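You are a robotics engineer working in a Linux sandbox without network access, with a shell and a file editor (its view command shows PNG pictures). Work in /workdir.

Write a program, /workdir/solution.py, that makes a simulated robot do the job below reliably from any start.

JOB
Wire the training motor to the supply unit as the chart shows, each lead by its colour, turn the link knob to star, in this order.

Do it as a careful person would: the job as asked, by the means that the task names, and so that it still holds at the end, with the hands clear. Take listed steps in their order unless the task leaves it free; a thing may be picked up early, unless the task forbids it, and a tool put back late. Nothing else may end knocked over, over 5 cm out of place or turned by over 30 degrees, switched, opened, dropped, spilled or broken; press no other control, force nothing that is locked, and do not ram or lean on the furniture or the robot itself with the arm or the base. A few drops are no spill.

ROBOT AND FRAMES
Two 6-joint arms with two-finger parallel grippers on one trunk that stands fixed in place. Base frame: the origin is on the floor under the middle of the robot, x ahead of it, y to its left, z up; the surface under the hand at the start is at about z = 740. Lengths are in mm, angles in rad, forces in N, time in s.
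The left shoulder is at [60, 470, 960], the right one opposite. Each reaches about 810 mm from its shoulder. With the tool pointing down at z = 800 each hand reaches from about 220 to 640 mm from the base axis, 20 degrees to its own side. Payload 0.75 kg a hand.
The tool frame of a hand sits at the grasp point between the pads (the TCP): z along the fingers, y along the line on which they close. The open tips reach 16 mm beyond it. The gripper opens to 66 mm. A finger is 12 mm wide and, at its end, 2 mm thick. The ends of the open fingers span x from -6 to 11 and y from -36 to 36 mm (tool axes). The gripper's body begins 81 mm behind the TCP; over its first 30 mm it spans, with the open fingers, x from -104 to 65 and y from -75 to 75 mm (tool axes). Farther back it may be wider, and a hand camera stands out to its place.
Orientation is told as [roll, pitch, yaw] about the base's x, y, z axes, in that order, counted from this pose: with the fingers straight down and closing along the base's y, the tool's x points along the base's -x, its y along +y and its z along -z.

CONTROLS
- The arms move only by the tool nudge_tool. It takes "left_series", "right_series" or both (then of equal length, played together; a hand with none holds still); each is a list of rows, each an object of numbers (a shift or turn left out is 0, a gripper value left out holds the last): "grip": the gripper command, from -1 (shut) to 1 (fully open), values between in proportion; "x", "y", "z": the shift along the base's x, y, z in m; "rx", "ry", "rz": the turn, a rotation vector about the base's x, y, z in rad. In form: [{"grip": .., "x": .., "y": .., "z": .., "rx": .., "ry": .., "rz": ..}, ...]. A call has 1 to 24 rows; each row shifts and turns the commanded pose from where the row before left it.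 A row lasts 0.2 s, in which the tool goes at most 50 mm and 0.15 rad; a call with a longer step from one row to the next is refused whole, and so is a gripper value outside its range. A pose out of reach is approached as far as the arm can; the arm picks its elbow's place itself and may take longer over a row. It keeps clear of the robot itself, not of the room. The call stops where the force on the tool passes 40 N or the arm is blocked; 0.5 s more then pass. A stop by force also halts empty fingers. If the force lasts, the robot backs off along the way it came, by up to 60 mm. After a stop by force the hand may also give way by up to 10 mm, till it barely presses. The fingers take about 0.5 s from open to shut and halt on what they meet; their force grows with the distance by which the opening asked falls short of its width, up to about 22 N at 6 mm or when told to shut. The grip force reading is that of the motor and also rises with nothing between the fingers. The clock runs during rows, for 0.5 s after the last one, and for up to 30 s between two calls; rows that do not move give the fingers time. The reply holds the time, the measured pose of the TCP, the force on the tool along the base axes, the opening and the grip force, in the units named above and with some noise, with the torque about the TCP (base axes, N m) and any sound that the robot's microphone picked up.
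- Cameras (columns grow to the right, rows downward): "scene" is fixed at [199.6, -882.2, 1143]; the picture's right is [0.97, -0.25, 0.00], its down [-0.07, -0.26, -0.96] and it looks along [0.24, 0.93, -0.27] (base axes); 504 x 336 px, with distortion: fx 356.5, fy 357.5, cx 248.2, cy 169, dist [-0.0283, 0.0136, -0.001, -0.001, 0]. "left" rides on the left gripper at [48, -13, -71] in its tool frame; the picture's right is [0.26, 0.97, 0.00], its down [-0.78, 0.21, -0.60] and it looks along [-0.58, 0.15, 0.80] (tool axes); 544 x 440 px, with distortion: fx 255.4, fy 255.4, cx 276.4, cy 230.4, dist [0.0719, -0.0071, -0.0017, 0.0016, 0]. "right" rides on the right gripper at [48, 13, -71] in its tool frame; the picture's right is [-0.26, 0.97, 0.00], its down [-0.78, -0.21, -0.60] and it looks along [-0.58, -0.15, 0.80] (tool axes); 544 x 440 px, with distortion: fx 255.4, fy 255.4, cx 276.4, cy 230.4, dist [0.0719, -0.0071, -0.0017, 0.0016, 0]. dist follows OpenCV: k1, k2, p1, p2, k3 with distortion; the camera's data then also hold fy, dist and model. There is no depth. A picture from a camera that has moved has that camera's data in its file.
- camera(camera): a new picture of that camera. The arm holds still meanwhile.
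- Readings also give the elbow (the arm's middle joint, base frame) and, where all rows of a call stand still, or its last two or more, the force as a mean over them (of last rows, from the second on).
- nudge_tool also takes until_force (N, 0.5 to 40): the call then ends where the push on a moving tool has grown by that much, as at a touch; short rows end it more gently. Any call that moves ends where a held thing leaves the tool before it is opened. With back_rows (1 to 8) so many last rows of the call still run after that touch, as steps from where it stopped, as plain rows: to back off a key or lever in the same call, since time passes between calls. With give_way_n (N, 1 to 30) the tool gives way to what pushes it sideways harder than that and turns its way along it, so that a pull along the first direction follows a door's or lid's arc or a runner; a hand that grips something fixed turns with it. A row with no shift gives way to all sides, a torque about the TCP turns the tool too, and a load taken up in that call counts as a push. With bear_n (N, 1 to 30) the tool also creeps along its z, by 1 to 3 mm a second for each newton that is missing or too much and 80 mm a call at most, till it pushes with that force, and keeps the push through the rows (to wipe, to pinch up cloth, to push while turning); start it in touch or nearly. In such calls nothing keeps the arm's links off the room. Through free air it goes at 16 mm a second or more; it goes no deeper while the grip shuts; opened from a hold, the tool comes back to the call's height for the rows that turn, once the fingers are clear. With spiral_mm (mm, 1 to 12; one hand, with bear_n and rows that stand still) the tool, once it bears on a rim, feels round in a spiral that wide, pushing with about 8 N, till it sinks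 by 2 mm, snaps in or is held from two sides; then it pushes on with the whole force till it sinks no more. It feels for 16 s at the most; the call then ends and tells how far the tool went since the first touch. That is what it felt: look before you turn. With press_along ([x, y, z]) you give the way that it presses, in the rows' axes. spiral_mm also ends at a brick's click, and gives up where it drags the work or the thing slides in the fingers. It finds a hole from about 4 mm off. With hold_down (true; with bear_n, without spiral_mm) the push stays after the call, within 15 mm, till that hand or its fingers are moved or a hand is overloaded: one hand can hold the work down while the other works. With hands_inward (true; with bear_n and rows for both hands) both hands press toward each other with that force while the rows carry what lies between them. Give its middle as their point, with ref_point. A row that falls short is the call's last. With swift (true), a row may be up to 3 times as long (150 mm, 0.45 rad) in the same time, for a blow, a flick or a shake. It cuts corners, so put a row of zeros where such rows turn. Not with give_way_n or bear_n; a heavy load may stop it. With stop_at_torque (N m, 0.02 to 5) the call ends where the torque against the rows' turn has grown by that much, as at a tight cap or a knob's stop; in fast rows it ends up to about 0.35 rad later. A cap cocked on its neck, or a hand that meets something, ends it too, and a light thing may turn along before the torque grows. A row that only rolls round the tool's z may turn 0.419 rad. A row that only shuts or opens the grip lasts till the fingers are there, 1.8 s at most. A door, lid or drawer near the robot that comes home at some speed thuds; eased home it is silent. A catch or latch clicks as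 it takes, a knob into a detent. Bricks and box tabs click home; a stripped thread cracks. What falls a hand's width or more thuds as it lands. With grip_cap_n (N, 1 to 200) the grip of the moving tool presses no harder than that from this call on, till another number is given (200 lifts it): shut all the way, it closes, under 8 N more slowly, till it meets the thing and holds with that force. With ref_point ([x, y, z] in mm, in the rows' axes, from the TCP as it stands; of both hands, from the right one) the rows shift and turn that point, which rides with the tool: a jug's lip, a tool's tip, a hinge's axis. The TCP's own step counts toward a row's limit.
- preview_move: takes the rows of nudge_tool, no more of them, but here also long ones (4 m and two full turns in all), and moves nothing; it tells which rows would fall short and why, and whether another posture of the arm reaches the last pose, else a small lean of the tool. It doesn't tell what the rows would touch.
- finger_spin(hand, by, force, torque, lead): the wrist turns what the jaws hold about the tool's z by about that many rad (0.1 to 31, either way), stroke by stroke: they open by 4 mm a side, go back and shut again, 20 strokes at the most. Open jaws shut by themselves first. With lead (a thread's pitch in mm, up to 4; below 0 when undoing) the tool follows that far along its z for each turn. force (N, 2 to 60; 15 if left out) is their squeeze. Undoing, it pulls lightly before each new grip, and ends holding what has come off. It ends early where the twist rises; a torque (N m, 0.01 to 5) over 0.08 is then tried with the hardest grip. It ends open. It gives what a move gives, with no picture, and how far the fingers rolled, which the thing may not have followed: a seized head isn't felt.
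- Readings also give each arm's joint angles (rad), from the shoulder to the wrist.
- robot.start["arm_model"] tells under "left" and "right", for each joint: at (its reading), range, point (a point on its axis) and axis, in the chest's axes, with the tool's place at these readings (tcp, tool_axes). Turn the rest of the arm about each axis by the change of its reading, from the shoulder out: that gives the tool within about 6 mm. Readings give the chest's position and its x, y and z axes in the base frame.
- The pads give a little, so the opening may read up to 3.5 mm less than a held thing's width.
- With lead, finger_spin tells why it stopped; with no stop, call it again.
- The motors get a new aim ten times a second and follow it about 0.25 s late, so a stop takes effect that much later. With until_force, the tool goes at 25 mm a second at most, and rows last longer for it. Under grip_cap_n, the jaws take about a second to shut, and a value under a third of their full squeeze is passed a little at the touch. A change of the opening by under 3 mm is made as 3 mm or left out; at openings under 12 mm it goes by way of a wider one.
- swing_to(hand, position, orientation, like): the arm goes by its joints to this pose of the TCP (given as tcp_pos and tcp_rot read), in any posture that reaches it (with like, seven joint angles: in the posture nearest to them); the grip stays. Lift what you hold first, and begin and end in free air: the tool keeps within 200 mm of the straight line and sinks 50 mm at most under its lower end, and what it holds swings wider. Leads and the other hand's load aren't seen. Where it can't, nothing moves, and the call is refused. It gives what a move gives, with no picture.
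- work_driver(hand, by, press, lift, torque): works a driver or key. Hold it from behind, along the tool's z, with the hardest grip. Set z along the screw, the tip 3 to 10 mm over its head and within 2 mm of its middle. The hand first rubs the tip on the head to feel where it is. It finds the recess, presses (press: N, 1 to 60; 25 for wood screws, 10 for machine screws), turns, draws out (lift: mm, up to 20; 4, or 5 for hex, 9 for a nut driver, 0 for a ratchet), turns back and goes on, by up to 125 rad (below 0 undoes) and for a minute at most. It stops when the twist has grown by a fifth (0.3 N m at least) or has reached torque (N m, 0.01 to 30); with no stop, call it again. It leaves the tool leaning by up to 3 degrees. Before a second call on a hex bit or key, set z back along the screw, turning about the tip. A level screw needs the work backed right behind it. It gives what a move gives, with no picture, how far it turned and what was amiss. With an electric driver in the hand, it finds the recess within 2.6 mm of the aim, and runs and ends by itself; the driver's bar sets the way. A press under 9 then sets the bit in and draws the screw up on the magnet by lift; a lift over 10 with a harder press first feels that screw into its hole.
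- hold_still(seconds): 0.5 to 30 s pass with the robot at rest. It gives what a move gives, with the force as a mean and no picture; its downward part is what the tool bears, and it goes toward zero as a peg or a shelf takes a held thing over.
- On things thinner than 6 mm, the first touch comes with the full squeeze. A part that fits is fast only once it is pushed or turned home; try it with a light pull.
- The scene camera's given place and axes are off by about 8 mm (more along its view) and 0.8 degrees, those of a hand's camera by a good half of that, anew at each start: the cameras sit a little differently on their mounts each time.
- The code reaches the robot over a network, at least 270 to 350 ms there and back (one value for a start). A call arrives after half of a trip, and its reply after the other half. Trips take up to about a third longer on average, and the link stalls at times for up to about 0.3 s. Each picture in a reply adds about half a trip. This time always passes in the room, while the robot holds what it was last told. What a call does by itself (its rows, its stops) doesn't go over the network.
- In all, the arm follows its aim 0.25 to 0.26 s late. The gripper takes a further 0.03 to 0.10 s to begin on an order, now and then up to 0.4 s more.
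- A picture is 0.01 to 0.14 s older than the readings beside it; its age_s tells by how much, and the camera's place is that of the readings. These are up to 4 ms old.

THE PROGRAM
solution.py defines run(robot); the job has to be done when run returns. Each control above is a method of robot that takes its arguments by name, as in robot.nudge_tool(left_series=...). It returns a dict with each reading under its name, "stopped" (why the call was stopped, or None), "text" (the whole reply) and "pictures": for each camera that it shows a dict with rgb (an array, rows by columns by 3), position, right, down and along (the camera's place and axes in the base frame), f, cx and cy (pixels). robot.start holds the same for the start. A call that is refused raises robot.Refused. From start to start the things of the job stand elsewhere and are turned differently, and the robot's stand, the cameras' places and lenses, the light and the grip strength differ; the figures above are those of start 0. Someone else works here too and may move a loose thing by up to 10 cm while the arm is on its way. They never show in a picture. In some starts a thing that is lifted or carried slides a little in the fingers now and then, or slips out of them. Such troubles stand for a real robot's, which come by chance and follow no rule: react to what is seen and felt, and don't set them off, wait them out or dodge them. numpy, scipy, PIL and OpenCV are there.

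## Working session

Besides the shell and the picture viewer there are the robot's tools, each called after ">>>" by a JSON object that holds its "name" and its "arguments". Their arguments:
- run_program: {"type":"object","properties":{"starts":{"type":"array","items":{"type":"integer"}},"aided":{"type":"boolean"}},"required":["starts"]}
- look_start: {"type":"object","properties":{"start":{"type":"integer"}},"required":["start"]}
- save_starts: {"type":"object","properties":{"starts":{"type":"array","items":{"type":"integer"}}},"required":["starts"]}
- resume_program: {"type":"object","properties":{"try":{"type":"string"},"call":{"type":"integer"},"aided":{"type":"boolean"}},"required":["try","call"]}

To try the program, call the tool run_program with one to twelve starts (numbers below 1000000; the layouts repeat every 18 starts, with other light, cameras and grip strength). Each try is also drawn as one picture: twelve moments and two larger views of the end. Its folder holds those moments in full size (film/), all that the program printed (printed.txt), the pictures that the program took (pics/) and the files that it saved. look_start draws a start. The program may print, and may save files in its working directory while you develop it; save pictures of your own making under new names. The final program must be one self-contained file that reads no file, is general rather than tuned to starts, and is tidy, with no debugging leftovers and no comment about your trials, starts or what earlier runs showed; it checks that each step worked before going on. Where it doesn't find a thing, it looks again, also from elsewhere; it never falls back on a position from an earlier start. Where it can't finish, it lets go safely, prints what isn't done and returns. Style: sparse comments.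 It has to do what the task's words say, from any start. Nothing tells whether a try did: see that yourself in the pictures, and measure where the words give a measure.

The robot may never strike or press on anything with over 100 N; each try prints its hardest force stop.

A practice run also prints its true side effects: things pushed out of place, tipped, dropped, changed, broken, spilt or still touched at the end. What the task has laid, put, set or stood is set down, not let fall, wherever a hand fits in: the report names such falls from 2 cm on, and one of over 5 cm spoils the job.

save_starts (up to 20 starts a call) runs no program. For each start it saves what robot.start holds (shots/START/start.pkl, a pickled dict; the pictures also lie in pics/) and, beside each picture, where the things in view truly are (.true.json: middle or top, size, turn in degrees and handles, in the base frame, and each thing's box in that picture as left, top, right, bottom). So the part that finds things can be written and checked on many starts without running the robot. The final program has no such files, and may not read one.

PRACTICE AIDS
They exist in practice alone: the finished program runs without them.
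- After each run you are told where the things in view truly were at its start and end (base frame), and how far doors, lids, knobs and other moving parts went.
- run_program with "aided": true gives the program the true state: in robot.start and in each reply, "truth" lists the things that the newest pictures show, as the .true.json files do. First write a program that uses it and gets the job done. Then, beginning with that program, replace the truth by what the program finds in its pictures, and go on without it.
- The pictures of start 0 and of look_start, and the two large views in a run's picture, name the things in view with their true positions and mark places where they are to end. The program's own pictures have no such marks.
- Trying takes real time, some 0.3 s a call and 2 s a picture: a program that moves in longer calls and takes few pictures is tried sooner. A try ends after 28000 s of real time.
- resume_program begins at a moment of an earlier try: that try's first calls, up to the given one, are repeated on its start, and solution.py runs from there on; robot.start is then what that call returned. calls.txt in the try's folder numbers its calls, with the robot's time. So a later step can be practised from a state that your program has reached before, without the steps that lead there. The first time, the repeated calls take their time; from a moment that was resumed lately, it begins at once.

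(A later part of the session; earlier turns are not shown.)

>>> {"name": "run_program", "arguments": {"starts": [1010,1011,1012,1013,1014,1015,1016,1017,1018,1019]}}

```text
start 1010: the program ran to its end; ended at 718 s after 401 calls; force stops 0; side effects: none; picture: runs/045_start1010/film.png
truly, at the start (base frame, mm): brown lead middle [513.0, 64.0, 743.0]; brown plug middle [525.0, 326.0, 746.0], turned 125.0 degrees; brown plug middle [501.0, -198.0, 746.0], turned 128.0 degrees; black lead middle [459.0, -83.0, 743.0]; black plug middle [439.0, 178.0, 746.0], turned 51.0 degrees; black plug middle [478.0, -345.0, 746.0], turned 60.0 degrees; grey lead middle [304.0, 46.0, 743.0]; grey plug middle [305.0, 308.0, 746.0], turned 50.0 degrees; grey plug middle [303.0, -216.0, 746.0], turned 46.0 degrees; blue lead middle [399.0, -7.0, 743.0]; blue plug middle [415.0, 255.0, 746.0], turned 84.0 degrees; blue plug middle [384.0, -268.0, 746.0], turned 58.0 degrees; green lead middle [377.0, 81.0, 743.0]; green plug middle [412.0, 340.0, 746.0], turned 125.0 degrees; green plug middle [342.0, -179.0, 746.0], turned 104.0 degrees; link knob middle [582.0, -120.0, 830.0], turned to -45.0 degrees (shut -45.0, open 45.0)
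truly, at the end (base frame, mm): brown lead middle [412.0, 44.0, 760.0]; brown plug middle [522.0, 210.0, 788.0], turned -36.0 degrees; brown plug middle [522.0, -120.0, 788.0], turned -119.0 degrees; black lead middle [396.0, 37.0, 760.0]; black plug middle [522.0, 170.0, 788.0], turned -48.0 degrees; black plug middle [522.0, -80.0, 788.0], turned 109.0 degrees; grey lead middle [400.0, -16.0, 768.0]; grey plug middle [522.0, 130.0, 788.0], turned 68.0 degrees; grey plug middle [522.0, -160.0, 788.0], turned -112.0 degrees; blue lead middle [401.0, -51.0, 763.0]; blue plug middle [522.0, 90.0, 788.0], turned -57.0 degrees; blue plug middle [522.0, -200.0, 788.0], turned -41.0 degrees; green lead middle [384.0, 4.0, 762.0]; green plug middle [522.0, 50.0, 788.0], turned -89.0 degrees; green plug middle [522.0, -40.0, 788.0], turned -93.0 degrees; link knob middle [582.0, -120.0, 830.0], turned to 45.0 degrees (shut -45.0, open 45.0)
truly, parts that move: link knob turns from -45 (shut) to 45 (open) degrees: -45 at the start, -45 to 45 on the way, 45 at the end
Done: the motor is wired and the knob is at star.

start 1011: the program ran to its end; ended at 678 s after 384 calls; force stops 0; side effects: none; picture: runs/045_start1011/film.png
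truly, at the start (base frame, mm): brown lead middle [390.0, -14.0, 743.0]; brown plug middle [391.0, 249.0, 746.0], turned 123.0 degrees; brown plug middle [389.0, -275.0, 746.0], turned -171.0 degrees; black lead middle [471.0, -75.0, 743.0]; black plug middle [467.0, 187.0, 747.0], turned -92.0 degrees; black plug middle [476.0, -337.0, 746.0], turned 72.0 degrees; grey lead middle [375.0, -110.0, 743.0]; grey plug middle [360.0, 152.0, 746.0], turned 63.0 degrees; grey plug middle [392.0, -371.0, 746.0], turned 57.0 degrees; blue lead middle [459.0, 22.0, 743.0]; blue plug middle [488.0, 283.0, 746.0], turned 102.0 degrees; blue plug middle [430.0, -238.0, 746.0], turned 12.0 degrees; green lead middle [334.0, -37.0, 743.0]; green plug middle [342.0, 225.0, 746.0], turned 131.0 degrees; green plug middle [328.0, -299.0, 746.0], turned 110.0 degrees; link knob middle [582.0, -170.0, 830.0], turned to -45.0 degrees (shut -45.0, open 45.0)
truly, at the end (base frame, mm): brown lead middle [410.0, -6.0, 763.0]; brown plug middle [522.0, 160.0, 788.0], turned 44.0 degrees; brown plug middle [522.0, -170.0, 788.0], turned 135.0 degrees; black lead middle [406.0, -29.0, 761.0]; black plug middle [522.0, 120.0, 788.0], turned -85.0 degrees; black plug middle [522.0, -130.0, 788.0], turned 168.0 degrees; grey lead middle [401.0, -64.0, 762.0]; grey plug middle [522.0, 80.0, 788.0], turned -88.0 degrees; grey plug middle [522.0, -210.0, 788.0], turned 98.0 degrees; blue lead middle [437.0, -79.0, 758.0]; blue plug middle [522.0, 40.0, 788.0], turned -90.0 degrees; blue plug middle [522.0, -250.0, 788.0], turned -89.0 degrees; green lead middle [383.0, -48.0, 763.0]; green plug middle [522.0, 0.0, 788.0], turned -89.0 degrees; green plug middle [522.0, -90.0, 788.0], turned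 -124.0 degrees; link knob middle [582.0, -170.0, 830.0], turned to 45.0 degrees (shut -45.0, open 45.0)
truly, parts that move: link knob turns from -45 (shut) to 45 (open) degrees: -45 at the start, -45 to 45 on the way, 45 at the end
Done: the motor is wired and the knob is at star.

start 1012: the program ran to its end; ended at 748 s after 429 calls; force stops 0; side effects: none; picture: runs/045_start1012/film.png
truly, at the start (base frame, mm): brown lead middle [416.0, -166.0, 744.0]; brown plug middle [366.0, 86.0, 746.0], turned 103.0 degrees; brown plug middle [411.0, -426.0, 746.0], turned 114.0 degrees; black lead middle [431.0, -71.0, 744.0]; black plug middle [446.0, 187.0, 746.0], turned 150.0 degrees; black plug middle [431.0, -332.0, 746.0], turned 8.0 degrees; grey lead middle [252.0, -171.0, 743.0]; grey plug middle [235.0, 91.0, 746.0], turned 54.0 degrees; grey plug middle [271.0, -432.0, 746.0], turned 50.0 degrees; blue lead middle [365.0, -46.0, 743.0]; blue plug middle [348.0, 216.0, 746.0], turned 72.0 degrees; blue plug middle [384.0, -307.0, 746.0], turned 72.0 degrees; green lead middle [305.0, -126.0, 743.0]; green plug middle [275.0, 134.0, 746.0], turned 139.0 degrees; green plug middle [335.0, -387.0, 746.0], turned 118.0 degrees; link knob middle [532.0, -220.0, 830.0], turned to -45.0 degrees (shut -45.0, open 45.0)
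truly, at the end (base frame, mm): brown lead middle [361.0, -63.0, 763.0]; brown plug middle [472.0, 110.0, 788.0], turned 24.0 degrees; brown plug middle [472.0, -220.0, 788.0], turned -106.0 degrees; black lead middle [349.0, -51.0, 761.0]; black plug middle [472.0, 70.0, 788.0], turned -52.0 degrees; black plug middle [472.0, -180.0, 788.0], turned -104.0 degrees; grey lead middle [350.0, -114.0, 766.0]; grey plug middle [472.0, 30.0, 788.0], turned -46.0 degrees; grey plug middle [472.0, -260.0, 788.0], turned 27.0 degrees; blue lead middle [358.0, -142.0, 764.0]; blue plug middle [472.0, -10.0, 788.0], turned -88.0 degrees; blue plug middle [472.0, -300.0, 788.0], turned -71.0 degrees; green lead middle [335.0, -113.0, 762.0]; green plug middle [472.0, -50.0, 788.0], turned -89.0 degrees; green plug middle [472.0, -140.0, 788.0], turned 137.0 degrees; link knob middle [532.0, -220.0, 830.0], turned to 45.0 degrees (shut -45.0, open 45.0)
truly, parts that move: link knob turns from -45 (shut) to 45 (open) degrees: -45 at the start, -45 to 45 on the way, 45 at the end
Done: the motor is wired and the knob is at star.

start 1013: the program ran to its end; ended at 768 s after 424 calls; force stops 0; side effects: none; picture: runs/045_start1013/film.png
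truly, at the start (base frame, mm): brown lead middle [308.0, -47.0, 743.0]; brown plug middle [346.0, 211.0, 746.0], turned -156.0 degrees; brown plug middle [284.0, -307.0, 746.0], turned -153.0 degrees; black lead middle [372.0, -45.0, 743.0]; black plug middle [401.0, 215.0, 746.0], turned 69.0 degrees; black plug middle [342.0, -306.0, 746.0], turned 24.0 degrees; grey lead middle [237.0, -21.0, 743.0]; grey plug middle [233.0, 241.0, 746.0], turned 51.0 degrees; grey plug middle [242.0, -283.0, 746.0], turned 47.0 degrees; blue lead middle [435.0, 117.0, 743.0]; blue plug middle [429.0, 379.0, 746.0], turned 88.0 degrees; blue plug middle [441.0, -145.0, 746.0], turned 64.0 degrees; green lead middle [391.0, 98.0, 745.0]; green plug middle [382.0, 354.0, 746.0], turned 1.0 degrees; green plug middle [335.0, -143.0, 747.0], turned -126.0 degrees; link knob middle [532.0, -70.0, 830.0], turned to -45.0 degrees (shut -45.0, open 45.0)
truly, at the end (base frame, mm): brown lead middle [360.0, 94.0, 768.0]; brown plug middle [472.0, 260.0, 788.0], turned -41.0 degrees; black lead middle [348.0, 80.0, 761.0]; black plug middle [472.0, 220.0, 788.0], turned -64.0 degrees; grey lead middle [350.0, 35.0, 762.0]; grey plug middle [472.0, 180.0, 788.0], turned 38.0 degrees; blue lead middle [390.0, 15.0, 760.0]; blue plug middle [472.0, 140.0, 788.0], turned -90.0 degrees; green lead middle [387.0, 15.0, 761.0]; green plug middle [472.0, 100.0, 788.0], turned -44.0 degrees; relay middle [310.0, -485.0, 758.0], turned -78.0 degrees; fuse middle [280.0, -565.0, 765.0], turned -78.0 degrees; scrap tray middle [455.0, 530.0, 755.0], turned -90.0 degrees; yellow tray middle [490.0, -445.0, 755.0], turned -90.0 degrees
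truly, parts that move: link knob turns from -45 (shut) to 45 (open) degrees: -45 at the start, -45 to 45 on the way, 45 at the end
Trying anew: the grey plug has moved.
Done: the motor is wired and the knob is at star.

start 1014: the program ran to its end; ended at 1219 s after 715 calls; force stops 0; side effects: none; picture: runs/045_start1014/film.png
truly, at the start (base frame, mm): brown lead middle [375.0, -71.0, 743.0]; brown plug middle [365.0, 189.0, 746.0], turned 176.0 degrees; brown plug middle [375.0, -328.0, 746.0], turned -8.0 degrees; black lead middle [494.0, -25.0, 743.0]; black plug middle [435.0, 229.0, 747.0], turned -70.0 degrees; black plug middle [534.0, -284.0, 746.0], turned 81.0 degrees; grey lead middle [373.0, -121.0, 745.0]; grey plug middle [409.0, 136.0, 746.0], turned -40.0 degrees; grey plug middle [341.0, -378.0, 746.0], turned -180.0 degrees; blue lead middle [454.0, 99.0, 743.0]; blue plug middle [480.0, 360.0, 746.0], turned 114.0 degrees; blue plug middle [427.0, -161.0, 746.0], turned 44.0 degrees; green lead middle [385.0, 93.0, 744.0]; green plug middle [408.0, 352.0, 746.0], turned 105.0 degrees; green plug middle [297.0, -138.0, 747.0], turned -141.0 degrees; link knob middle [582.0, -120.0, 830.0], turned to -45.0 degrees (shut -45.0, open 45.0)
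truly, at the end (base frame, mm): brown lead middle [425.0, 52.0, 760.0]; brown plug middle [522.0, 210.0, 788.0], turned -19.0 degrees; brown plug middle [522.0, -120.0, 788.0], turned -123.0 degrees; black lead middle [485.0, 58.0, 780.0]; black plug middle [522.0, 170.0, 788.0], turned -90.0 degrees; black plug middle [522.0, -80.0, 788.0], turned 177.0 degrees; grey lead middle [444.0, 22.0, 773.0]; grey plug middle [521.0, 130.0, 788.0], turned -73.0 degrees; blue lead middle [442.0, -22.0, 759.0]; blue plug middle [522.0, 90.0, 788.0], turned 70.0 degrees; green lead middle [477.0, 88.0, 777.0]; green plug middle [521.0, 50.0, 788.0], turned -90.0 degrees; link knob middle [582.0, -120.0, 830.0], turned to 45.0 degrees (shut -45.0, open 45.0); relay middle [360.0, -535.0, 758.0], turned -78.0 degrees; fuse middle [330.0, -615.0, 765.0], turned -78.0 degrees; scrap tray middle [505.0, 480.0, 755.0], turned -90.0 degrees
truly, parts that move: link knob turns from -45 (shut) to 45 (open) degrees: -45 at the start, -45 to 45 on the way, 45 at the end
Trying anew: the fingers do not get down beside the black plug.
Trying anew: the black plug has moved.
Trying anew: the left hand met something on its way.
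Trying anew: the black plug has moved.
Trying anew: the fingers did not close on the black cord.
Trying anew: the fingers did not close on the black cord.
Trying anew: the fingers did not close on the green plug.
Trying anew: the fingers do not get down beside the green plug.
Done: the motor is wired and the knob is at star.

start 1015: the program ran to its end; ended at 700 s after 399 calls; force stops 0; side effects: none; picture: runs/045_start1015/film.png
truly, at the start (base frame, mm): brown lead middle [497.0, -114.0, 743.0]; brown plug middle [501.0, 148.0, 746.0], turned 126.0 degrees; brown plug middle [493.0, -376.0, 746.0], turned 129.0 degrees; black lead middle [455.0, -31.0, 743.0]; black plug middle [468.0, 229.0, 746.0], turned 12.0 degrees; black plug middle [408.0, -287.0, 746.0], turned 6.0 degrees; grey lead middle [304.0, -36.0, 743.0]; grey plug middle [296.0, 227.0, 746.0], turned 62.0 degrees; grey plug middle [300.0, -298.0, 746.0], turned 61.0 degrees; blue lead middle [415.0, 63.0, 743.0]; blue plug middle [452.0, 321.0, 746.0], turned 47.0 degrees; blue plug middle [374.0, -195.0, 746.0], turned 8.0 degrees; green lead middle [337.0, 68.0, 743.0]; green plug middle [316.0, 328.0, 746.0], turned 124.0 degrees; green plug middle [359.0, -194.0, 746.0], turned 30.0 degrees; link knob middle [582.0, -120.0, 830.0], turned to -45.0 degrees (shut -45.0, open 45.0)
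truly, at the end (base frame, mm): brown lead middle [412.0, 43.0, 762.0]; brown plug middle [522.0, 210.0, 788.0], turned -59.0 degrees; brown plug middle [522.0, -120.0, 788.0], turned 63.0 degrees; black lead middle [398.0, 32.0, 758.0]; black plug middle [522.0, 170.0, 788.0], turned 24.0 degrees; black plug middle [522.0, -80.0, 788.0], turned -94.0 degrees; grey lead middle [400.0, -18.0, 767.0]; grey plug middle [522.0, 130.0, 788.0], turned 3.0 degrees; grey plug middle [522.0, -160.0, 788.0], turned -58.0 degrees; blue lead middle [409.0, -38.0, 763.0]; blue plug middle [522.0, 90.0, 788.0], turned 23.0 degrees; blue plug middle [522.0, -200.0, 788.0], turned -135.0 degrees; green lead middle [384.0, 2.0, 760.0]; green plug middle [522.0, 50.0, 788.0], turned -89.0 degrees; green plug middle [522.0, -40.0, 788.0], turned -92.0 degrees; link knob middle [582.0, -120.0, 830.0], turned to 45.0 degrees (shut -45.0, open 45.0)
truly, parts that move: link knob turns from -45 (shut) to 45 (open) degrees: -45 at the start, -45 to 45 on the way, 45 at the end
Done: the motor is wired and the knob is at star.

start 1016: the program ran to its end; ended at 701 s after 400 calls; force stops 0; side effects: none; picture: runs/045_start1016/film.png
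truly, at the start (base frame, mm): brown lead middle [393.0, -46.0, 743.0]; brown plug middle [391.0, 216.0, 746.0], turned 128.0 degrees; brown plug middle [394.0, -308.0, 746.0], turned 130.0 degrees; black lead middle [486.0, -18.0, 743.0]; black plug middle [498.0, 244.0, 746.0], turned 45.0 degrees; black plug middle [473.0, -280.0, 746.0], turned 53.0 degrees; grey lead middle [332.0, -123.0, 743.0]; grey plug middle [313.0, 138.0, 746.0], turned 54.0 degrees; grey plug middle [351.0, -384.0, 746.0], turned 50.0 degrees; blue lead middle [433.0, -9.0, 743.0]; blue plug middle [437.0, 253.0, 746.0], turned 86.0 degrees; blue plug middle [429.0, -271.0, 746.0], turned 62.0 degrees; green lead middle [446.0, -153.0, 743.0]; green plug middle [447.0, 108.0, 746.0], turned 128.0 degrees; green plug middle [418.0, -413.0, 746.0], turned 95.0 degrees; link knob middle [582.0, -170.0, 830.0], turned to -45.0 degrees (shut -45.0, open 45.0)
truly, at the end (base frame, mm): brown lead middle [414.0, -16.0, 766.0]; brown plug middle [522.0, 160.0, 788.0], turned 8.0 degrees; brown plug middle [522.0, -170.0, 788.0], turned -15.0 degrees; black lead middle [396.0, -6.0, 758.0]; black plug middle [522.0, 120.0, 788.0], turned -75.0 degrees; black plug middle [522.0, -130.0, 788.0], turned -151.0 degrees; grey lead middle [400.0, -66.0, 767.0]; grey plug middle [522.0, 80.0, 788.0], turned 10.0 degrees; grey plug middle [522.0, -210.0, 788.0], turned 2.0 degrees; blue lead middle [409.0, -82.0, 766.0]; blue plug middle [522.0, 40.0, 788.0], turned -88.0 degrees; blue plug middle [522.0, -250.0, 788.0], turned -63.0 degrees; green lead middle [385.0, -41.0, 760.0]; green plug middle [522.0, 0.0, 788.0], turned -90.0 degrees; green plug middle [522.0, -90.0, 788.0], turned -115.0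 degrees; link knob middle [582.0, -170.0, 830.0], turned to 45.0 degrees (shut -45.0, open 45.0)
truly, parts that move: link knob turns from -45 (shut) to 45 (open) degrees: -45 at the start, -45 to 45 on the way, 45 at the end
Done: the motor is wired and the knob is at star.

start 1017: the program ran to its end; ended at 823 s after 462 calls; force stops 0; side effects: none; picture: runs/045_start1017/film.png
truly, at the start (base frame, mm): brown lead middle [412.0, -193.0, 743.0]; brown plug middle [441.0, 68.0, 746.0], turned 123.0 degrees; brown plug middle [383.0, -453.0, 746.0], turned 123.0 degrees; black lead middle [466.0, -106.0, 743.0]; black plug middle [456.0, 156.0, 746.0], turned 49.0 degrees; black plug middle [475.0, -368.0, 746.0], turned 58.0 degrees; grey lead middle [314.0, -53.0, 743.0]; grey plug middle [315.0, 209.0, 746.0], turned 33.0 degrees; grey plug middle [312.0, -314.0, 746.0], turned 30.0 degrees; blue lead middle [391.0, -87.0, 743.0]; blue plug middle [408.0, 175.0, 746.0], turned 83.0 degrees; blue plug middle [375.0, -348.0, 746.0], turned 58.0 degrees; green lead middle [338.0, -141.0, 743.0]; green plug middle [361.0, 120.0, 746.0], turned 119.0 degrees; green plug middle [311.0, -401.0, 746.0], turned 106.0 degrees; link knob middle [582.0, -220.0, 830.0], turned to -45.0 degrees (shut -45.0, open 45.0)
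truly, at the end (base frame, mm): brown lead middle [411.0, -59.0, 762.0]; brown plug middle [522.0, 110.0, 788.0], turned 115.0 degrees; brown plug middle [522.0, -220.0, 788.0], turned -132.0 degrees; black lead middle [400.0, -54.0, 761.0]; black plug middle [522.0, 70.0, 788.0], turned -126.0 degrees; grey lead middle [400.0, -114.0, 766.0]; grey plug middle [522.0, 30.0, 788.0], turned -91.0 degrees; grey plug middle [522.0, -260.0, 788.0], turned -94.0 degrees; blue lead middle [402.0, -154.0, 761.0]; blue plug middle [522.0, -10.0, 788.0], turned -90.0 degrees; blue plug middle [522.0, -300.0, 788.0], turned -130.0 degrees; green lead middle [389.0, -128.0, 763.0]; green plug middle [522.0, -50.0, 788.0], turned -90.0 degrees; green plug middle [522.0, -140.0, 788.0], turned -60.0 degrees; scrap tray middle [505.0, 380.0, 755.0], turned -90.0 degrees; relay middle [360.0, -635.0, 758.0], turned -78.0 degrees
truly, parts that move: link knob turns from -45 (shut) to 45 (open) degrees: -45 at the start, -45 to 45 on the way, 45 at the end
Done: the motor is wired and the knob is at star.

start 1018: the program ran to its end; ended at 728 s after 417 calls; force stops 0; side effects: none; picture: runs/045_start1018/film.png
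truly, at the start (base frame, mm): brown lead middle [414.0, 50.0, 743.0]; brown plug middle [384.0, 308.0, 752.0], turned 28.0 degrees; brown plug middle [432.0, -211.0, 746.0], turned 164.0 degrees; black lead middle [477.0, 43.0, 743.0]; black plug middle [489.0, 305.0, 746.0], turned 44.0 degrees; black plug middle [465.0, -219.0, 746.0], turned 56.0 degrees; grey lead middle [385.0, 206.0, 743.0]; grey plug middle [408.0, 465.0, 746.0], turned 9.0 degrees; grey plug middle [351.0, -51.0, 746.0], turned 2.0 degrees; blue lead middle [426.0, 139.0, 744.0]; blue plug middle [382.0, 394.0, 747.0], turned -84.0 degrees; blue plug middle [434.0, -115.0, 746.0], turned -9.0 degrees; green lead middle [336.0, 16.0, 743.0]; green plug middle [352.0, 276.0, 746.0], turned 166.0 degrees; green plug middle [305.0, -242.0, 746.0], turned -165.0 degrees; link knob middle [582.0, -20.0, 830.0], turned to -45.0 degrees (shut -45.0, open 45.0)
truly, at the end (base frame, mm): brown lead middle [411.0, 137.0, 765.0]; brown plug middle [522.0, 310.0, 788.0], turned -47.0 degrees; brown plug middle [522.0, -20.0, 788.0], turned -91.0 degrees; black lead middle [413.0, 113.0, 758.0]; black plug middle [522.0, 270.0, 788.0], turned -86.0 degrees; black plug middle [522.0, 20.0, 788.0], turned -90.0 degrees; grey lead middle [402.0, 90.0, 761.0]; grey plug middle [522.0, 230.0, 788.0], turned -77.0 degrees; grey plug middle [522.0, -60.0, 788.0], turned -90.0 degrees; blue lead middle [412.0, 71.0, 761.0]; blue plug middle [522.0, 190.0, 788.0], turned 37.0 degrees; blue plug middle [522.0, -100.0, 788.0], turned 154.0 degrees; green lead middle [383.0, 101.0, 763.0]; green plug middle [522.0, 150.0, 788.0], turned -40.0 degrees; green plug middle [522.0, 60.0, 788.0], turned -90.0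 degrees; link knob middle [582.0, -20.0, 830.0], turned to 45.0 degrees (shut -45.0, open 45.0)
truly, parts that move: link knob turns from -45 (shut) to 45 (open) degrees: -45 at the start, -45 to 45 on the way, 45 at the end
Trying anew: the fingers do not get down beside the black plug.
Trying anew: the brown plug sits badly in the fingers.
Done: the motor is wired and the knob is at star.

start 1019: the program ran to its end; ended at 723 s after 419 calls; force stops 0; side effects: none; picture: runs/045_start1019/film.png
truly, at the start (base frame, mm): brown lead middle [384.0, 175.0, 743.0]; brown plug middle [395.0, 436.0, 746.0], turned -97.0 degrees; brown plug middle [372.0, -87.0, 746.0], turned -135.0 degrees; black lead middle [489.0, 114.0, 743.0]; black plug middle [504.0, 375.0, 746.0], turned 43.0 degrees; black plug middle [474.0, -148.0, 746.0], turned 52.0 degrees; grey lead middle [282.0, 12.0, 743.0]; grey plug middle [282.0, 274.0, 746.0], turned 52.0 degrees; grey plug middle [282.0, -250.0, 746.0], turned 53.0 degrees; blue lead middle [360.0, 81.0, 744.0]; blue plug middle [415.0, 336.0, 746.0], turned 66.0 degrees; blue plug middle [293.0, -171.0, 746.0], turned 154.0 degrees; green lead middle [349.0, 103.0, 743.0]; green plug middle [344.0, 363.0, 746.0], turned 101.0 degrees; green plug middle [367.0, -159.0, 746.0], turned 123.0 degrees; link knob middle [582.0, -20.0, 830.0], turned to -45.0 degrees (shut -45.0, open 45.0)
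truly, at the end (base frame, mm): brown lead middle [411.0, 147.0, 764.0]; brown plug middle [522.0, 310.0, 788.0], turned -84.0 degrees; brown plug middle [522.0, -20.0, 788.0], turned -90.0 degrees; black lead middle [396.0, 138.0, 759.0]; black plug middle [522.0, 270.0, 788.0], turned -84.0 degrees; black plug middle [522.0, 20.0, 788.0], turned -91.0 degrees; grey lead middle [400.0, 85.0, 766.0]; grey plug middle [522.0, 230.0, 788.0], turned 74.0 degrees; grey plug middle [522.0, -60.0, 788.0], turned -97.0 degrees; blue lead middle [401.0, 47.0, 765.0]; blue plug middle [522.0, 190.0, 788.0], turned -48.0 degrees; blue plug middle [522.0, -100.0, 788.0], turned 138.0 degrees; green lead middle [384.0, 102.0, 761.0]; green plug middle [522.0, 150.0, 788.0], turned -12.0 degrees; green plug middle [522.0, 60.0, 788.0], turned -90.0 degrees; link knob middle [582.0, -20.0, 830.0], turned to 45.0 degrees (shut -45.0, open 45.0)
truly, parts that move: link knob turns from -45 (shut) to 45 (open) degrees: -45 at the start, -45 to 45 on the way, 45 at the end
Done: the motor is wired and the knob is at star.
```

View /workdir/runs/045_start1014/film.png

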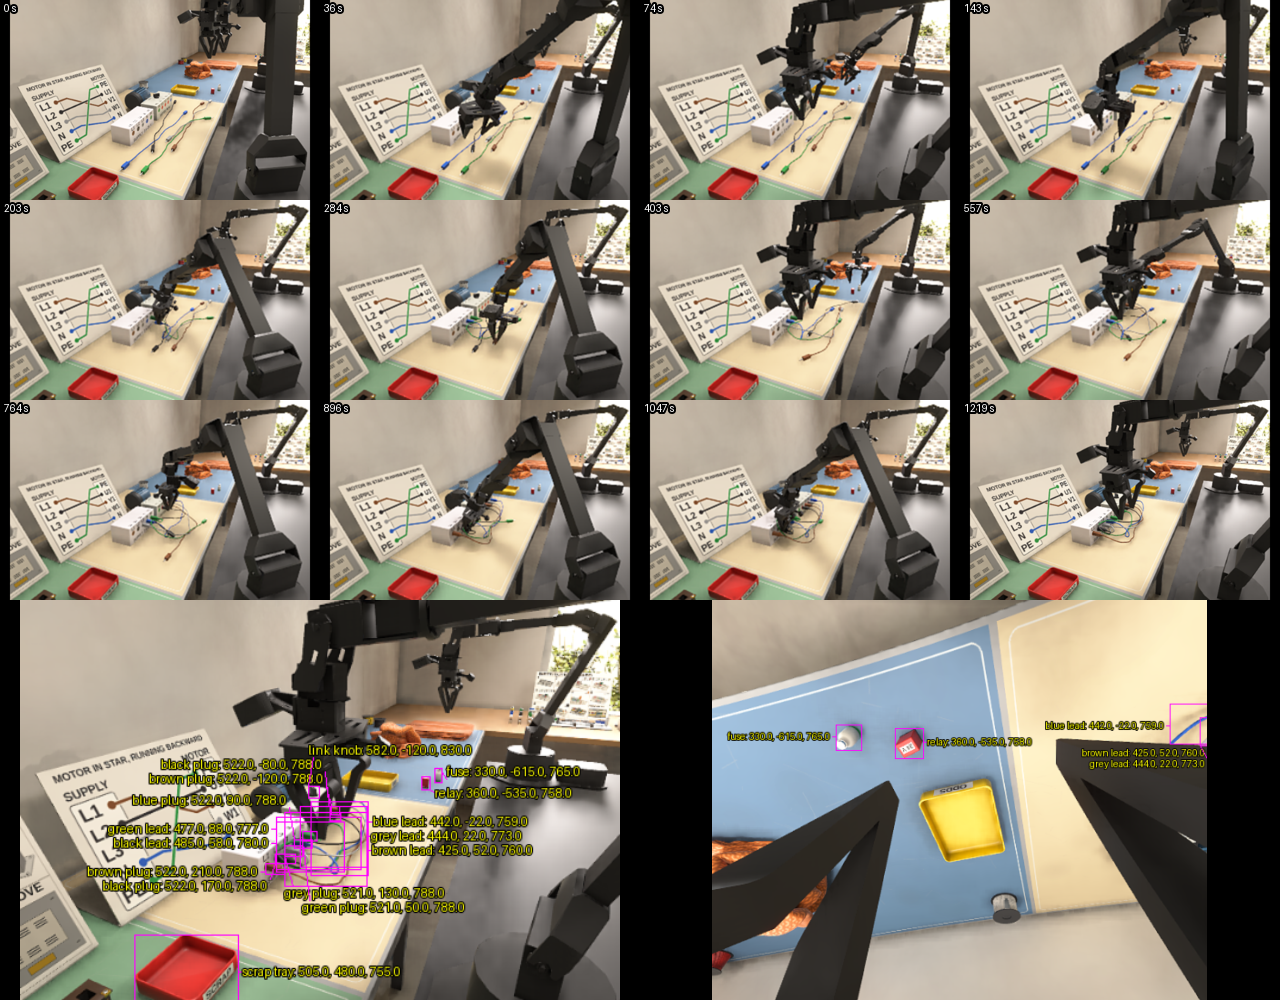

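```bash
cd /workdir; for s in 1013 1014 1017; do echo == $s; grep -E "inspect" runs/045_start$s/log.txt | tail -11 | cut -c1-100; grep -cE "SEATED" runs/045_start$s/log.txt; done; grep -cE "MISSED$" runs/045_*/log.txt; grep -E "MISSED again|felt" runs/045_*/log.txt; grep -E "TASK|TROUBLE|SEATED|NOSNAP|RESEAT|put down|grasp|STOP|RAKE|DRAW|DEFER|loose|pinched" runs/045_start1014/log.txt | cut -c1-200
```

```text
== 1013
[403] inspect motor brown 0 0.98 [ 0.82 -0.24 -0.01] 
[403] inspect motor grey None 0.92 [ 0.43 -0.38 -0.16] 
[403] inspect motor black None 0.99 [ 1.03  0.23 -0.24] 
[403] inspect motor blue None 0.99 [ 0.68 -0.49  0.21] 
[405] inspect motor green 0 0.98 [ 1.   -0.41 -0.15] 
[408] inspect supply grey 0 0.97 [ 1.09 -0.04 -0.12] 
[408] inspect supply blue None 1.0 [ 1.02  0.05 -0.13] 
[408] inspect supply black None 0.81 [ 1.21  0.3  -0.21] 
[408] inspect supply green None 0.99 [ 0.98  0.32 -0.22] 
[408] inspect supply brown None 0.99 [ 0.86 -0.02 -0.09] 
10
== 1014
[585] inspect supply black 0 0.94 [-2.6   0.15 -0.17] 
[696] inspect motor brown 0 0.99 [ 0.98  0.41 -0.11] 
[696] inspect motor grey None 0.97 [ 0.45  0.2  -0.2 ] 
[696] inspect motor black None 0.71 [ 1.37  0.72 -0.15] 
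[696] inspect motor blue None 1.0 [ 0.96  0.21 -0.14] 
[696] inspect motor green None 0.98 [0.8  0.19 0.16] 
[699] inspect supply grey 0 0.91 [ 0.18  0.06 -0.17] 
[699] inspect supply blue None 0.87 [ 0.51  0.15 -0.08] 
[699] inspect supply black None 0.95 [ 1.8   0.99 -0.09] 
[699] inspect supply green None 0.99 [ 0.34  0.39 -0.16] 
[699] inspect supply brown None 0.99 [0.8  0.44 0.14] 
10
== 1017
[443] inspect motor brown 0 0.99 [ 0.87  0.48 -0.02] 
[443] inspect motor grey None 0.94 [ 0.12  0.27 -0.33] 
[443] inspect motor black None 0.78 [ 1.28  0.68 -0.27] 
[443] inspect motor blue None 0.99 [ 0.53  0.29 -0.21] 
[443] inspect motor green None 0.99 [0.83 0.19 0.1 ] 
[446] inspect supply grey 0 0.91 [ 0.88 -0.44  0.09] 
[446] inspect supply blue None 1.0 [ 1.16 -0.4  -0.14] 
[446] inspect supply black None 0.94 [ 2.61 -0.06  0.01] 
[446] inspect supply green None 0.99 [ 0.96 -0.43  0.11] 
[446] inspect supply brown None 0.97 [ 0.88 -0.58 -0.26] 
10
runs/045_start1010/log.txt:0
runs/045_start1011/log.txt:0
runs/045_start1012/log.txt:1
runs/045_start1013/log.txt:0
runs/045_start1014/log.txt:2
runs/045_start1015/log.txt:0
runs/045_start1016/log.txt:0
runs/045_start1017/log.txt:0
runs/045_start1018/log.txt:0
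runs/045_start1019/log.txt:0
runs/045_start1014/log.txt:[534] MISSED again 2.66 5.02
[62] loose brown[367 182]1.67 brown[ 381 -317]1.65 black[439 223]1.54 black[ 538 -272]1.50 grey[410 129]1.63 grey[ 346 -370]1.47 blue[ 431 -150]1.66 blue[480 353]1.65 green[407 345]1.67 green[ 307 -13
[62] TASK green supply left 15.0 [407.75 345.46 745.4 ] 
[64] grasp left 0.0 0.38 (True, array([-4. ,  0. , -2.8]), array([15.,  0.]), 26)
[88] SEATED supply green 
[88] TASK blue supply left 15.0 [480.6  353.5  744.46] 
[91] grasp left 0.0 0.38 (True, array([-4. ,  0. , -2.8]), array([15.,  0.]), 26)
[115] SEATED supply blue 
[115] TASK grey supply left 15.0 [410.11 129.09 745.56] 
[118] grasp left 0.0 0.39 (True, array([-4. ,  0. , -2.8]), array([15.,  0.]), 26)
[142] SEATED supply grey 
[142] TASK brown supply left 15.0 [367.   182.27 744.98] ASIDE
[145] grasp left 0.0 inf None
[145] grasp left 0.0 2.88 (True, array([-4. ,  0. , -2.8]), array([15.,  0.]), 26)
[145] grasp right 0.0 6.49 (True, array([-4. ,  0. , -1.2]), array([ 45., -12.]), 22)
[156] put down [368.95 249.02 748.62] 12.0
[158] TASK black supply left 15.0 [439.62 223.17 744.8 ] 
[161] DEFER {'blue', 'green'}
[182] loose brown[370 251]1.67 brown[ 375 -240]1.56 black[ 538 -272]1.49 black[430 218]1.49 grey[ 360 -224]1.51 blue[ 411 -207]1.67 green[336 -91]1.52
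[182] TASK black motor right 15.0 [ 538.24 -272.88  742.47] 
[184] grasp right 0.0 inf None
[184] grasp left 0.0 inf None
[184] grasp right 0.0 3.43 (True, array([-4. ,  0. , -2.8]), array([0., 0.]), 26)
[195] put down [ 411.98 -124.63  746.75] 12.0
[197] TASK black motor right 15.0 [ 411.98 -124.63  746.75] 
[200] grasp right 0.0 inf None
[200] grasp left 0.0 inf None
[200] grasp right 0.0 6.41 (array([455.43, -83.84, 740.86]), array([ 0,  0, -3]), array([0., 0.]), 20)
[206] pinched [-0.04 -0.4   0.04] 2.3 [1.6 0.  1.4]
[208] put down [ 367.74 -325.06  747.85] 2.1
[210] TASK black motor right 15.0 [ 367.74 -325.06  747.85] 
[217] grasp right 0.0 3.51 (True, array([-8. ,  0. , -1.2]), array([15., -8.]), 26)
[245] SEATED motor black 
[245] TASK brown motor right 15.0 [ 375.54 -240.35  744.16] 
[248] grasp right 0.0 13.12 (True, array([-4. ,  0. ,  0.4]), array([15., -8.]), 26)
[248] grasp left 0.0 inf None
[248] grasp right 0.0 6.03 (True, array([11. ,  0. , -2.8]), array([0., 0.]), 26)
[259] put down [ 412.35 -123.45  746.36] 12.0
[261] TASK brown motor right 15.0 [ 412.35 -123.45  746.36] 
[264] grasp right 0.0 2.07 (True, array([-4. ,  0. , -1.2]), array([15.,  0.]), 26)
[287] SEATED motor brown 
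[287] TASK grey motor right 15.0 [ 360.25 -224.3   742.88] 
[290] grasp right 0.0 0.38 (True, array([-4. ,  0. , -2.8]), array([15.,  0.]), 26)
[314] SEATED motor grey 
[314] TASK blue motor right 15.0 [ 411.63 -207.29  744.36] 
[317] grasp right 0.0 0.43 (True, array([-4. ,  0. , -2.8]), array([15.,  0.]), 26)
[340] SEATED motor blue 
[362] loose brown[367 246]1.67 black[413 123]1.42 green[314 -90]1.62
[362] TASK black supply left 15.0 [413.71 123.61 743.93] 
[365] grasp left 0.15 4.64 (True, array([-1. ,  0. , -1.2]), array([ 15., -14.]), 26)
[373] TROUBLE Trouble('the fingers do not get down beside the black plug')
[373] TASK black supply left 15.0 [412.32 122.57 743.95] 
[376] grasp left 0.17 inf None
[376] grasp left 0.17 9.67 (True, array([-4. ,  0. , -2.8]), array([ 0., 12.]), 26)
[376] grasp right 0.17 inf None
[380] TROUBLE Trouble('the black plug has moved')
[380] TASK black supply left 15.0 [405.22 129.6  744.46] 
[384] grasp left 0.04 inf None
[384] grasp left 0.04 12.97 (array([466.57,  77.85, 741.11]), array([ 0,  0, -3]), array([  0., -20.]), 20)
[384] grasp right 0.04 inf None
[390] pinched [-2.   -3.14  2.39] 2.1 [-6.2  2.8  9.2]
[391] STOP stopped in row 10 (left hand): the held thing left the tool; the commanded pose is now the measured one
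[391] TROUBLE Trouble('the left hand met something on its way')
[414] loose brown[366 246]1.67 black[409 109]1.09 green[315 -88]1.63
[414] TASK black supply left 15.0 [409.87 109.95 751.06] 
[418] grasp left 0.01 7.19 (True, array([-4. ,  0. , -1.2]), array([15.,  0.]), 26)
[418] grasp left 0.01 8.94 (array([456.82, 108.52, 741.06]), array([ 0,  0, -3]), array([0., 0.]), 20)
[418] grasp right 0.01 inf None
[421] TROUBLE Trouble('the black plug has moved')
[421] TASK black supply left 15.0 [403.87 109.5  743.7 ] 
[424] grasp left 0.0 9.88 (True, array([-1. ,  0. , -1.2]), array([15.,  0.]), 26)
[424] grasp left 0.0 8.24 (array([451.82, 113.2 , 741.1 ]), array([ 0,  0, -3]), array([0., 0.]), 20)
[424] grasp right 0.0 inf None
[430] pinched [-0.09  0.35 -0.16] 0.0 [-0.1  2.1  4.3]
[432] TROUBLE Trouble('the fingers did not close on the black cord')
[432] TASK black supply left 15.0 [404.06 110.17 744.32] ASIDE
[435] grasp left 0.0 inf None
[435] grasp left 0.0 11.84 (array([468.62, 114.41, 741.1 ]), array([ 0,  0, -3]), array([20.,  0.]), 20)
[435] grasp right 0.0 inf None
[442] pinched [ 0.99 -0.48  2.18] 0.0 [-7.7  8.9  7.5]
[444] TROUBLE Trouble('the fingers did not close on the black cord')
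[444] TASK brown supply left 15.0 [366.72 246.94 745.02] 
[447] grasp left 0.0 0.38 (True, array([-4. ,  0. , -2.8]), array([15.,  0.]), 26)
[470] SEATED supply brown 
[470] TASK black supply left 15.0 [405.85 112.31 745.02] 
[474] grasp left 0.0 10.4 (True, array([-1. ,  0. , -1.2]), array([15.,  0.]), 26)
[474] grasp left 0.0 12.95 (True, array([-4. ,  0. , -1.2]), array([15.,  0.]), 26)
[474] grasp right 0.0 inf None
[582] NOSNAP supply black 
[585] RESEAT supply black 2.6 left
[620] SEATED supply black 
[642] loose green[418 -38]1.59
[642] TASK green motor right 15.0 [418.4 -39.  746.8] 
[644] grasp right 0.0 4.31 (True, array([-4. ,  0. , -1.2]), array([15., 14.]), 26)
[654] TROUBLE Trouble('the fingers did not close on the green plug')
[654] TASK green motor right 15.0 [417.41 -38.83 744.32] 
[657] grasp right 0.0 5.39 (True, array([-1. ,  0. , -1.2]), array([15.,  0.]), 26)
[666] TROUBLE Trouble('the fingers do not get down beside the green plug')
[666] TASK green motor right 15.0 [410.33 -56.87 744.16] 
[669] grasp right 0.0 7.57 (True, array([-1. ,  0. , -1.2]), array([15.,  0.]), 26)
[669] grasp left 0.0 10.38 (True, array([11. ,  0. , -2.8]), array([30.,  0.]), 26)
[669] grasp right 0.0 9.86 (True, array([11. ,  0. , -2.8]), array([15.,  0.]), 26)
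[693] SEATED motor green 
```

```bash
cd /workdir && awk -F'[][]' '$2>=470 && $2<=621' runs/045_start1014/log.txt | grep -vE "  in (12|6|2) " | cut -c1-130; cat show.py
```

```text
[470] SEATED supply brown 
[470] TASK black supply left 15.0 [405.85 112.31 745.02] 
[474] view 105 above black
[474] grasp left 0.0 10.4 (True, array([-1. ,  0. , -1.2]), array([15.,  0.]), 26)
[474] grasp left 0.0 12.95 (True, array([-4. ,  0. , -1.2]), array([15.,  0.]), 26)
[474] grasp right 0.0 inf None
[477] view 106 near black
[477] near [415.92 118.97 748.75] 10.22 [-8.44  0.3 ] 0.64 0.6 
[481]   down [-0.3   0.09  0.36] [ 1.5 -1.6  2.2]
[482] shut 12.0 [ 0.99  0.   14.57] 14.77 
[486] view 107 held black
[486] hold 12.0 1.0 [ 1.86 -0.5  -3.57] -9.86 
[486] ring [-0.    0.33  0.53] roll 0.0 483.6
[490]   in -1.5 [-3.64 -6.78  0.53] 
[494]   in -1.5 [-2.46 -4.67  0.49] 
[498]   in -1.5 [-2.44 -3.3  -0.38] 
[499]   push 5 0 0 [0. 0.] [ 2.04 -2.87  0.86] [-11.   -2.8   2.6]  
[500]   push 9 0 0 [0. 0.] [ 2.64 -3.33  1.07] [-17.6  -0.7   3.2]  
[501]   push 12 0 0 [0. 0.] [ 2.85 -3.4   0.96] [-23.1   1.    4.3]  
[502] MISSED
[502] to hole [-0.03  3.99 -0.9 ]
[506] PROBE [-0.02  2.2  -1.3 ] [-3.33  1.34 -1.7 ] 
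[507]   push 5 0 0 [0. 0.] [ 2.52 -2.75  0.88] [-12.2  -2.8   1.7]  
[508]   push 9 0 0 [0. 0.] [ 2.81 -2.74  0.64] [-17.3  -2.2   4.8]  
[509]   push 12 0 0 [0. 0.] [ 2.89 -2.79  0.66] [-21.1  -1.5   4.5]  
[514] PROBE [-0.02  2.2   1.3 ] [-3.65  1.76 -0.5 ] 
[515]   push 5 0 0 [0. 0.] [ 2.42 -2.37  2.17] [-10.   -3.    3.4]  
[516]   push 9 0 0 [0. 0.] [ 2.79 -2.23  1.99] [-20.2  -0.9   4.7]  
[517]   push 12 0 0 [0. 0.] [ 2.87 -2.33  2.01] [-22.   -1.6   2.6]  
[522] PROBE [ 0.02 -2.2   1.3 ] [-2.94 -0.24 -0.49] 
[523]   push 5 0 0 [0. 0.] [ 2.81 -4.5   1.82] [-10.7  -2.    1.5]  
[524]   push 9 0 0 [0. 0.] [ 2.88 -4.37  1.78] [-20.5   3.    2.1]  
[525]   push 12 0 0 [0. 0.] [ 3.09 -4.5   1.54] [-23.7   4.3   4.3]  
[530] PROBE [ 0.  -0.  -2.4] [-2.95 -0.62 -2.87] 
[531]   push 5 0 0 [0. 0.] [ 2.76 -4.91 -0.51] [-11.2  -0.1   3.2]  
[532]   push 9 0 0 [0. 0.] [ 3.01 -4.65 -0.43] [-19.1   2.    3.4]  
[533]   push 12 0 0 [0. 0.] [ 3.11 -4.62 -0.54] [-21.7   0.4   3.1]  
[534] MISSED again 2.66 5.02
[537] view 108 held black
[537] hold 12.0 0.95 [ 1.2   0.07 -2.71] -2.16 
[537] ring [-0.    0.4  -0.03] roll 0.0 452.48
[541]   in -1.5 [-2.94 -4.36 -0.59] 
[545]   in -1.5 [-2.19 -2.74  0.04] 
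[549]   in -1.5 [-1.88 -1.99 -0.49] 
[550]   push 5 0 0 [0. 0.] [ 2.95 -1.73  0.89] [-11.9  -1.6   1.6]  
[551]   push 9 0 0 [0. 0.] [ 3.92 -1.75  1.61] [-17.6  -0.2   1.1]  
[552]   push 12 0 0 [0. 0.] [ 4.03 -1.75  1.46] [-19.4  -2.2   3.8]  
[553] MISSED
[553] to hole [-0.01  1.35 -1.95]
[557] PROBE [-0.02  2.2  -1.3 ] [-3.44  0.34 -1.82] 
[558]   push 5 0 0 [0. 0.] [ 3.46 -0.9   1.51] [-12.4  -2.    1.5]  
[559]   push 9 0 0 [0. 0.] [ 4.07 -0.67  1.78] [-17.2  -3.6   3.5]  
[560]   push 12 0 0 [0. 0.] [ 4.1  -0.64  1.7 ] [-20.   -2.3   2.7]  
[565] PROBE [ 0.  -0.  -2.4] [-3.08  0.5  -3.71] 
[566]   push 5 0 0 [0. 0.] [ 3.44 -0.38 -0.59] [-9.4 -3.   2.7]  
[567]   push 9 0 0 [0. 0.] [ 5.41  1.68 -1.32] [-14.4  -4.    1.4]  
[568]   push 12 0 0 [-5.    1.84] [ 7.52  1.31 -1.08] [-16.9   2.7  -2.9]  
[569]   push 15 -0.7 0 [-5.    2.16] [ 9.18  0.93 -0.36] [-17.6   1.3  -3. ]  
[570]   push 18 -0.7 0 [-5.   0.5] [11.61  1.14  0.06] [-23.    3.7  -1.7]  
[571]   push 21 -0.7 0 [-5.   -1.38] [12.27  1.08 -0.24] [-30.3   4.9   1.6]  
[572]   push 22 -2.5 0 [-5.   -1.57] [13.82  0.92 -0.41] [-23.7  -0.6   4. ]  
[573]   push 22 1.5 0 [-5.   -1.22] [14.84  0.51 -2.21] [-30.    5.5  -0.9]  
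[574]   push 22 -1.5 0 [-4.52  3.45] [18.61  1.44 -1.55] [-20.   -4.8  -2.5]  
[575]   push 23 -1 1.5 [-5.    4.13] [18.73  1.49 -1.61] [-35.5   8.6  -5.9]  
[576]   push 23 -1 -1.5 [-5.    4.62] [19.31  0.32 -1.88] [-26.8  -1.7  -3. ]  
[577]   push 23 3 0 [-3.97  5.  ] [19.13  1.08 -3.69] [-34.4   7.5 -10.8]  
[578]   push 24 0 0 [-5.  5.] [22.86  1.18 -3.2 ] [-22.7  -5.8  -4.2]  
[580] view 109 held black
[580] hold 12.0 0.73 [-4.66  0.26  3.53] 3.47 
[582] NOSNAP supply black 
[585] view 110 seat black
[585] inspect supply black 0 0.94 [-2.6   0.15 -0.17] 
[585] RESEAT supply black 2.6 left
[592]   push 5 0 0 [0. 0.] [14.05  0.29  0.7 ] [-12.7   5.8   1.6]  
[593]   push 9 0 0 [0. 0.] [14.1   0.29  0.71] [-10.1  -0.1   1.7]  
[594]   push 12 0 0 [ 0.   -0.04] [14.57  0.47  0.63] [-13.6   0.    0.4]  
[595]   push 15 -0.7 0 [-0.45  0.14] [15.69  0.61  0.92] [-12.   -1.5   2.5]  
[596]   push 18 -0.7 0 [-1.   -0.48] [15.66  0.83  0.98] [-19.3   2.    1. ]  
[597]   push 21 -0.7 0 [-1.82 -0.94] [15.66  0.84  0.9 ] [-21.4   1.4   1.8]  
[598]   push 22 -2.5 0 [-2.25 -0.98] [16.31  0.32  0.77] [-15.5  -4.3   5.4]  
[599]   push 22 1.5 0 [-1.15 -0.67] [16.03  0.45  0.88] [-31.    8.5  -2.3]  
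[600]   push 22 -1.5 0 [-0.94 -0.79] [17.36  0.64 -0.05] [-14.5  -4.4   4.9]  
[601]   push 23 -1 1.5 [-1.29  1.48] [17.42  1.1   0.35] [-27.3   3.9   0.5]  
[602]   push 23 -1 -1.5 [-2.6   1.59] [17.78 -0.1   0.35] [-16.5  -4.3   1.5]  
[603]   push 23 3 0 [-0.26  1.67] [17.64  0.49  0.3 ] [-34.4   9.4  -5.9]  
[604]   push 24 0 0 [-0.56  1.83] [19.82  0.61 -0.55] [-13.7  -6.6   1.8]  
[606] PULLED OUT 
[608] view 111 held black
[608] hold 12.0 0.86 [-4.07 -0.23 -0.01] 1.23 
[608] ring [-0.    0.12  0.07] roll -0.0 476.35
[612]   in -1.5 [ 0.03 -0.2  -0.32] 
[613]   push 5 0 0 [0. 0.] [4.99 0.66 0.2 ] [-4.3  0.2 -0.1]  
[614]   push 9 0 0 [0. 0.] [6.7  0.56 0.03] [-15.5   6.5  -0.1]  
[615]   push 12 0 0 [0.28 0.42] [10.79  0.87  0.27] [-17.6   4.8  -2.2]  
[616]   push 15 -0.7 0 [-0.29  0.05] [12.72  0.79  0.36] [-19.8   4.9  -1.7]  
[617]   push 18 -0.7 0 [-0.36 -0.38] [17.25  0.74  0.99] [-19.    4.5  -4.2] snap 
[620] SEATED supply black 
exec(open('dev.py').read())
D,V=load(sys.argv[1]); cols=int(sys.argv[2]); sc=float(sys.argv[3])
idx=[int(a) for a in sys.argv[4:]] or range(len(V))
ims=[]
for i in idx:
    im=bgr(V[i].rgb); cv2.putText(im,f'{i} {V[i].tag}',(4,16),0,.6,(0,0,255),2); ims.append(im)
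cv2.imwrite('v/a.png',mont(ims,cols,sc))
```

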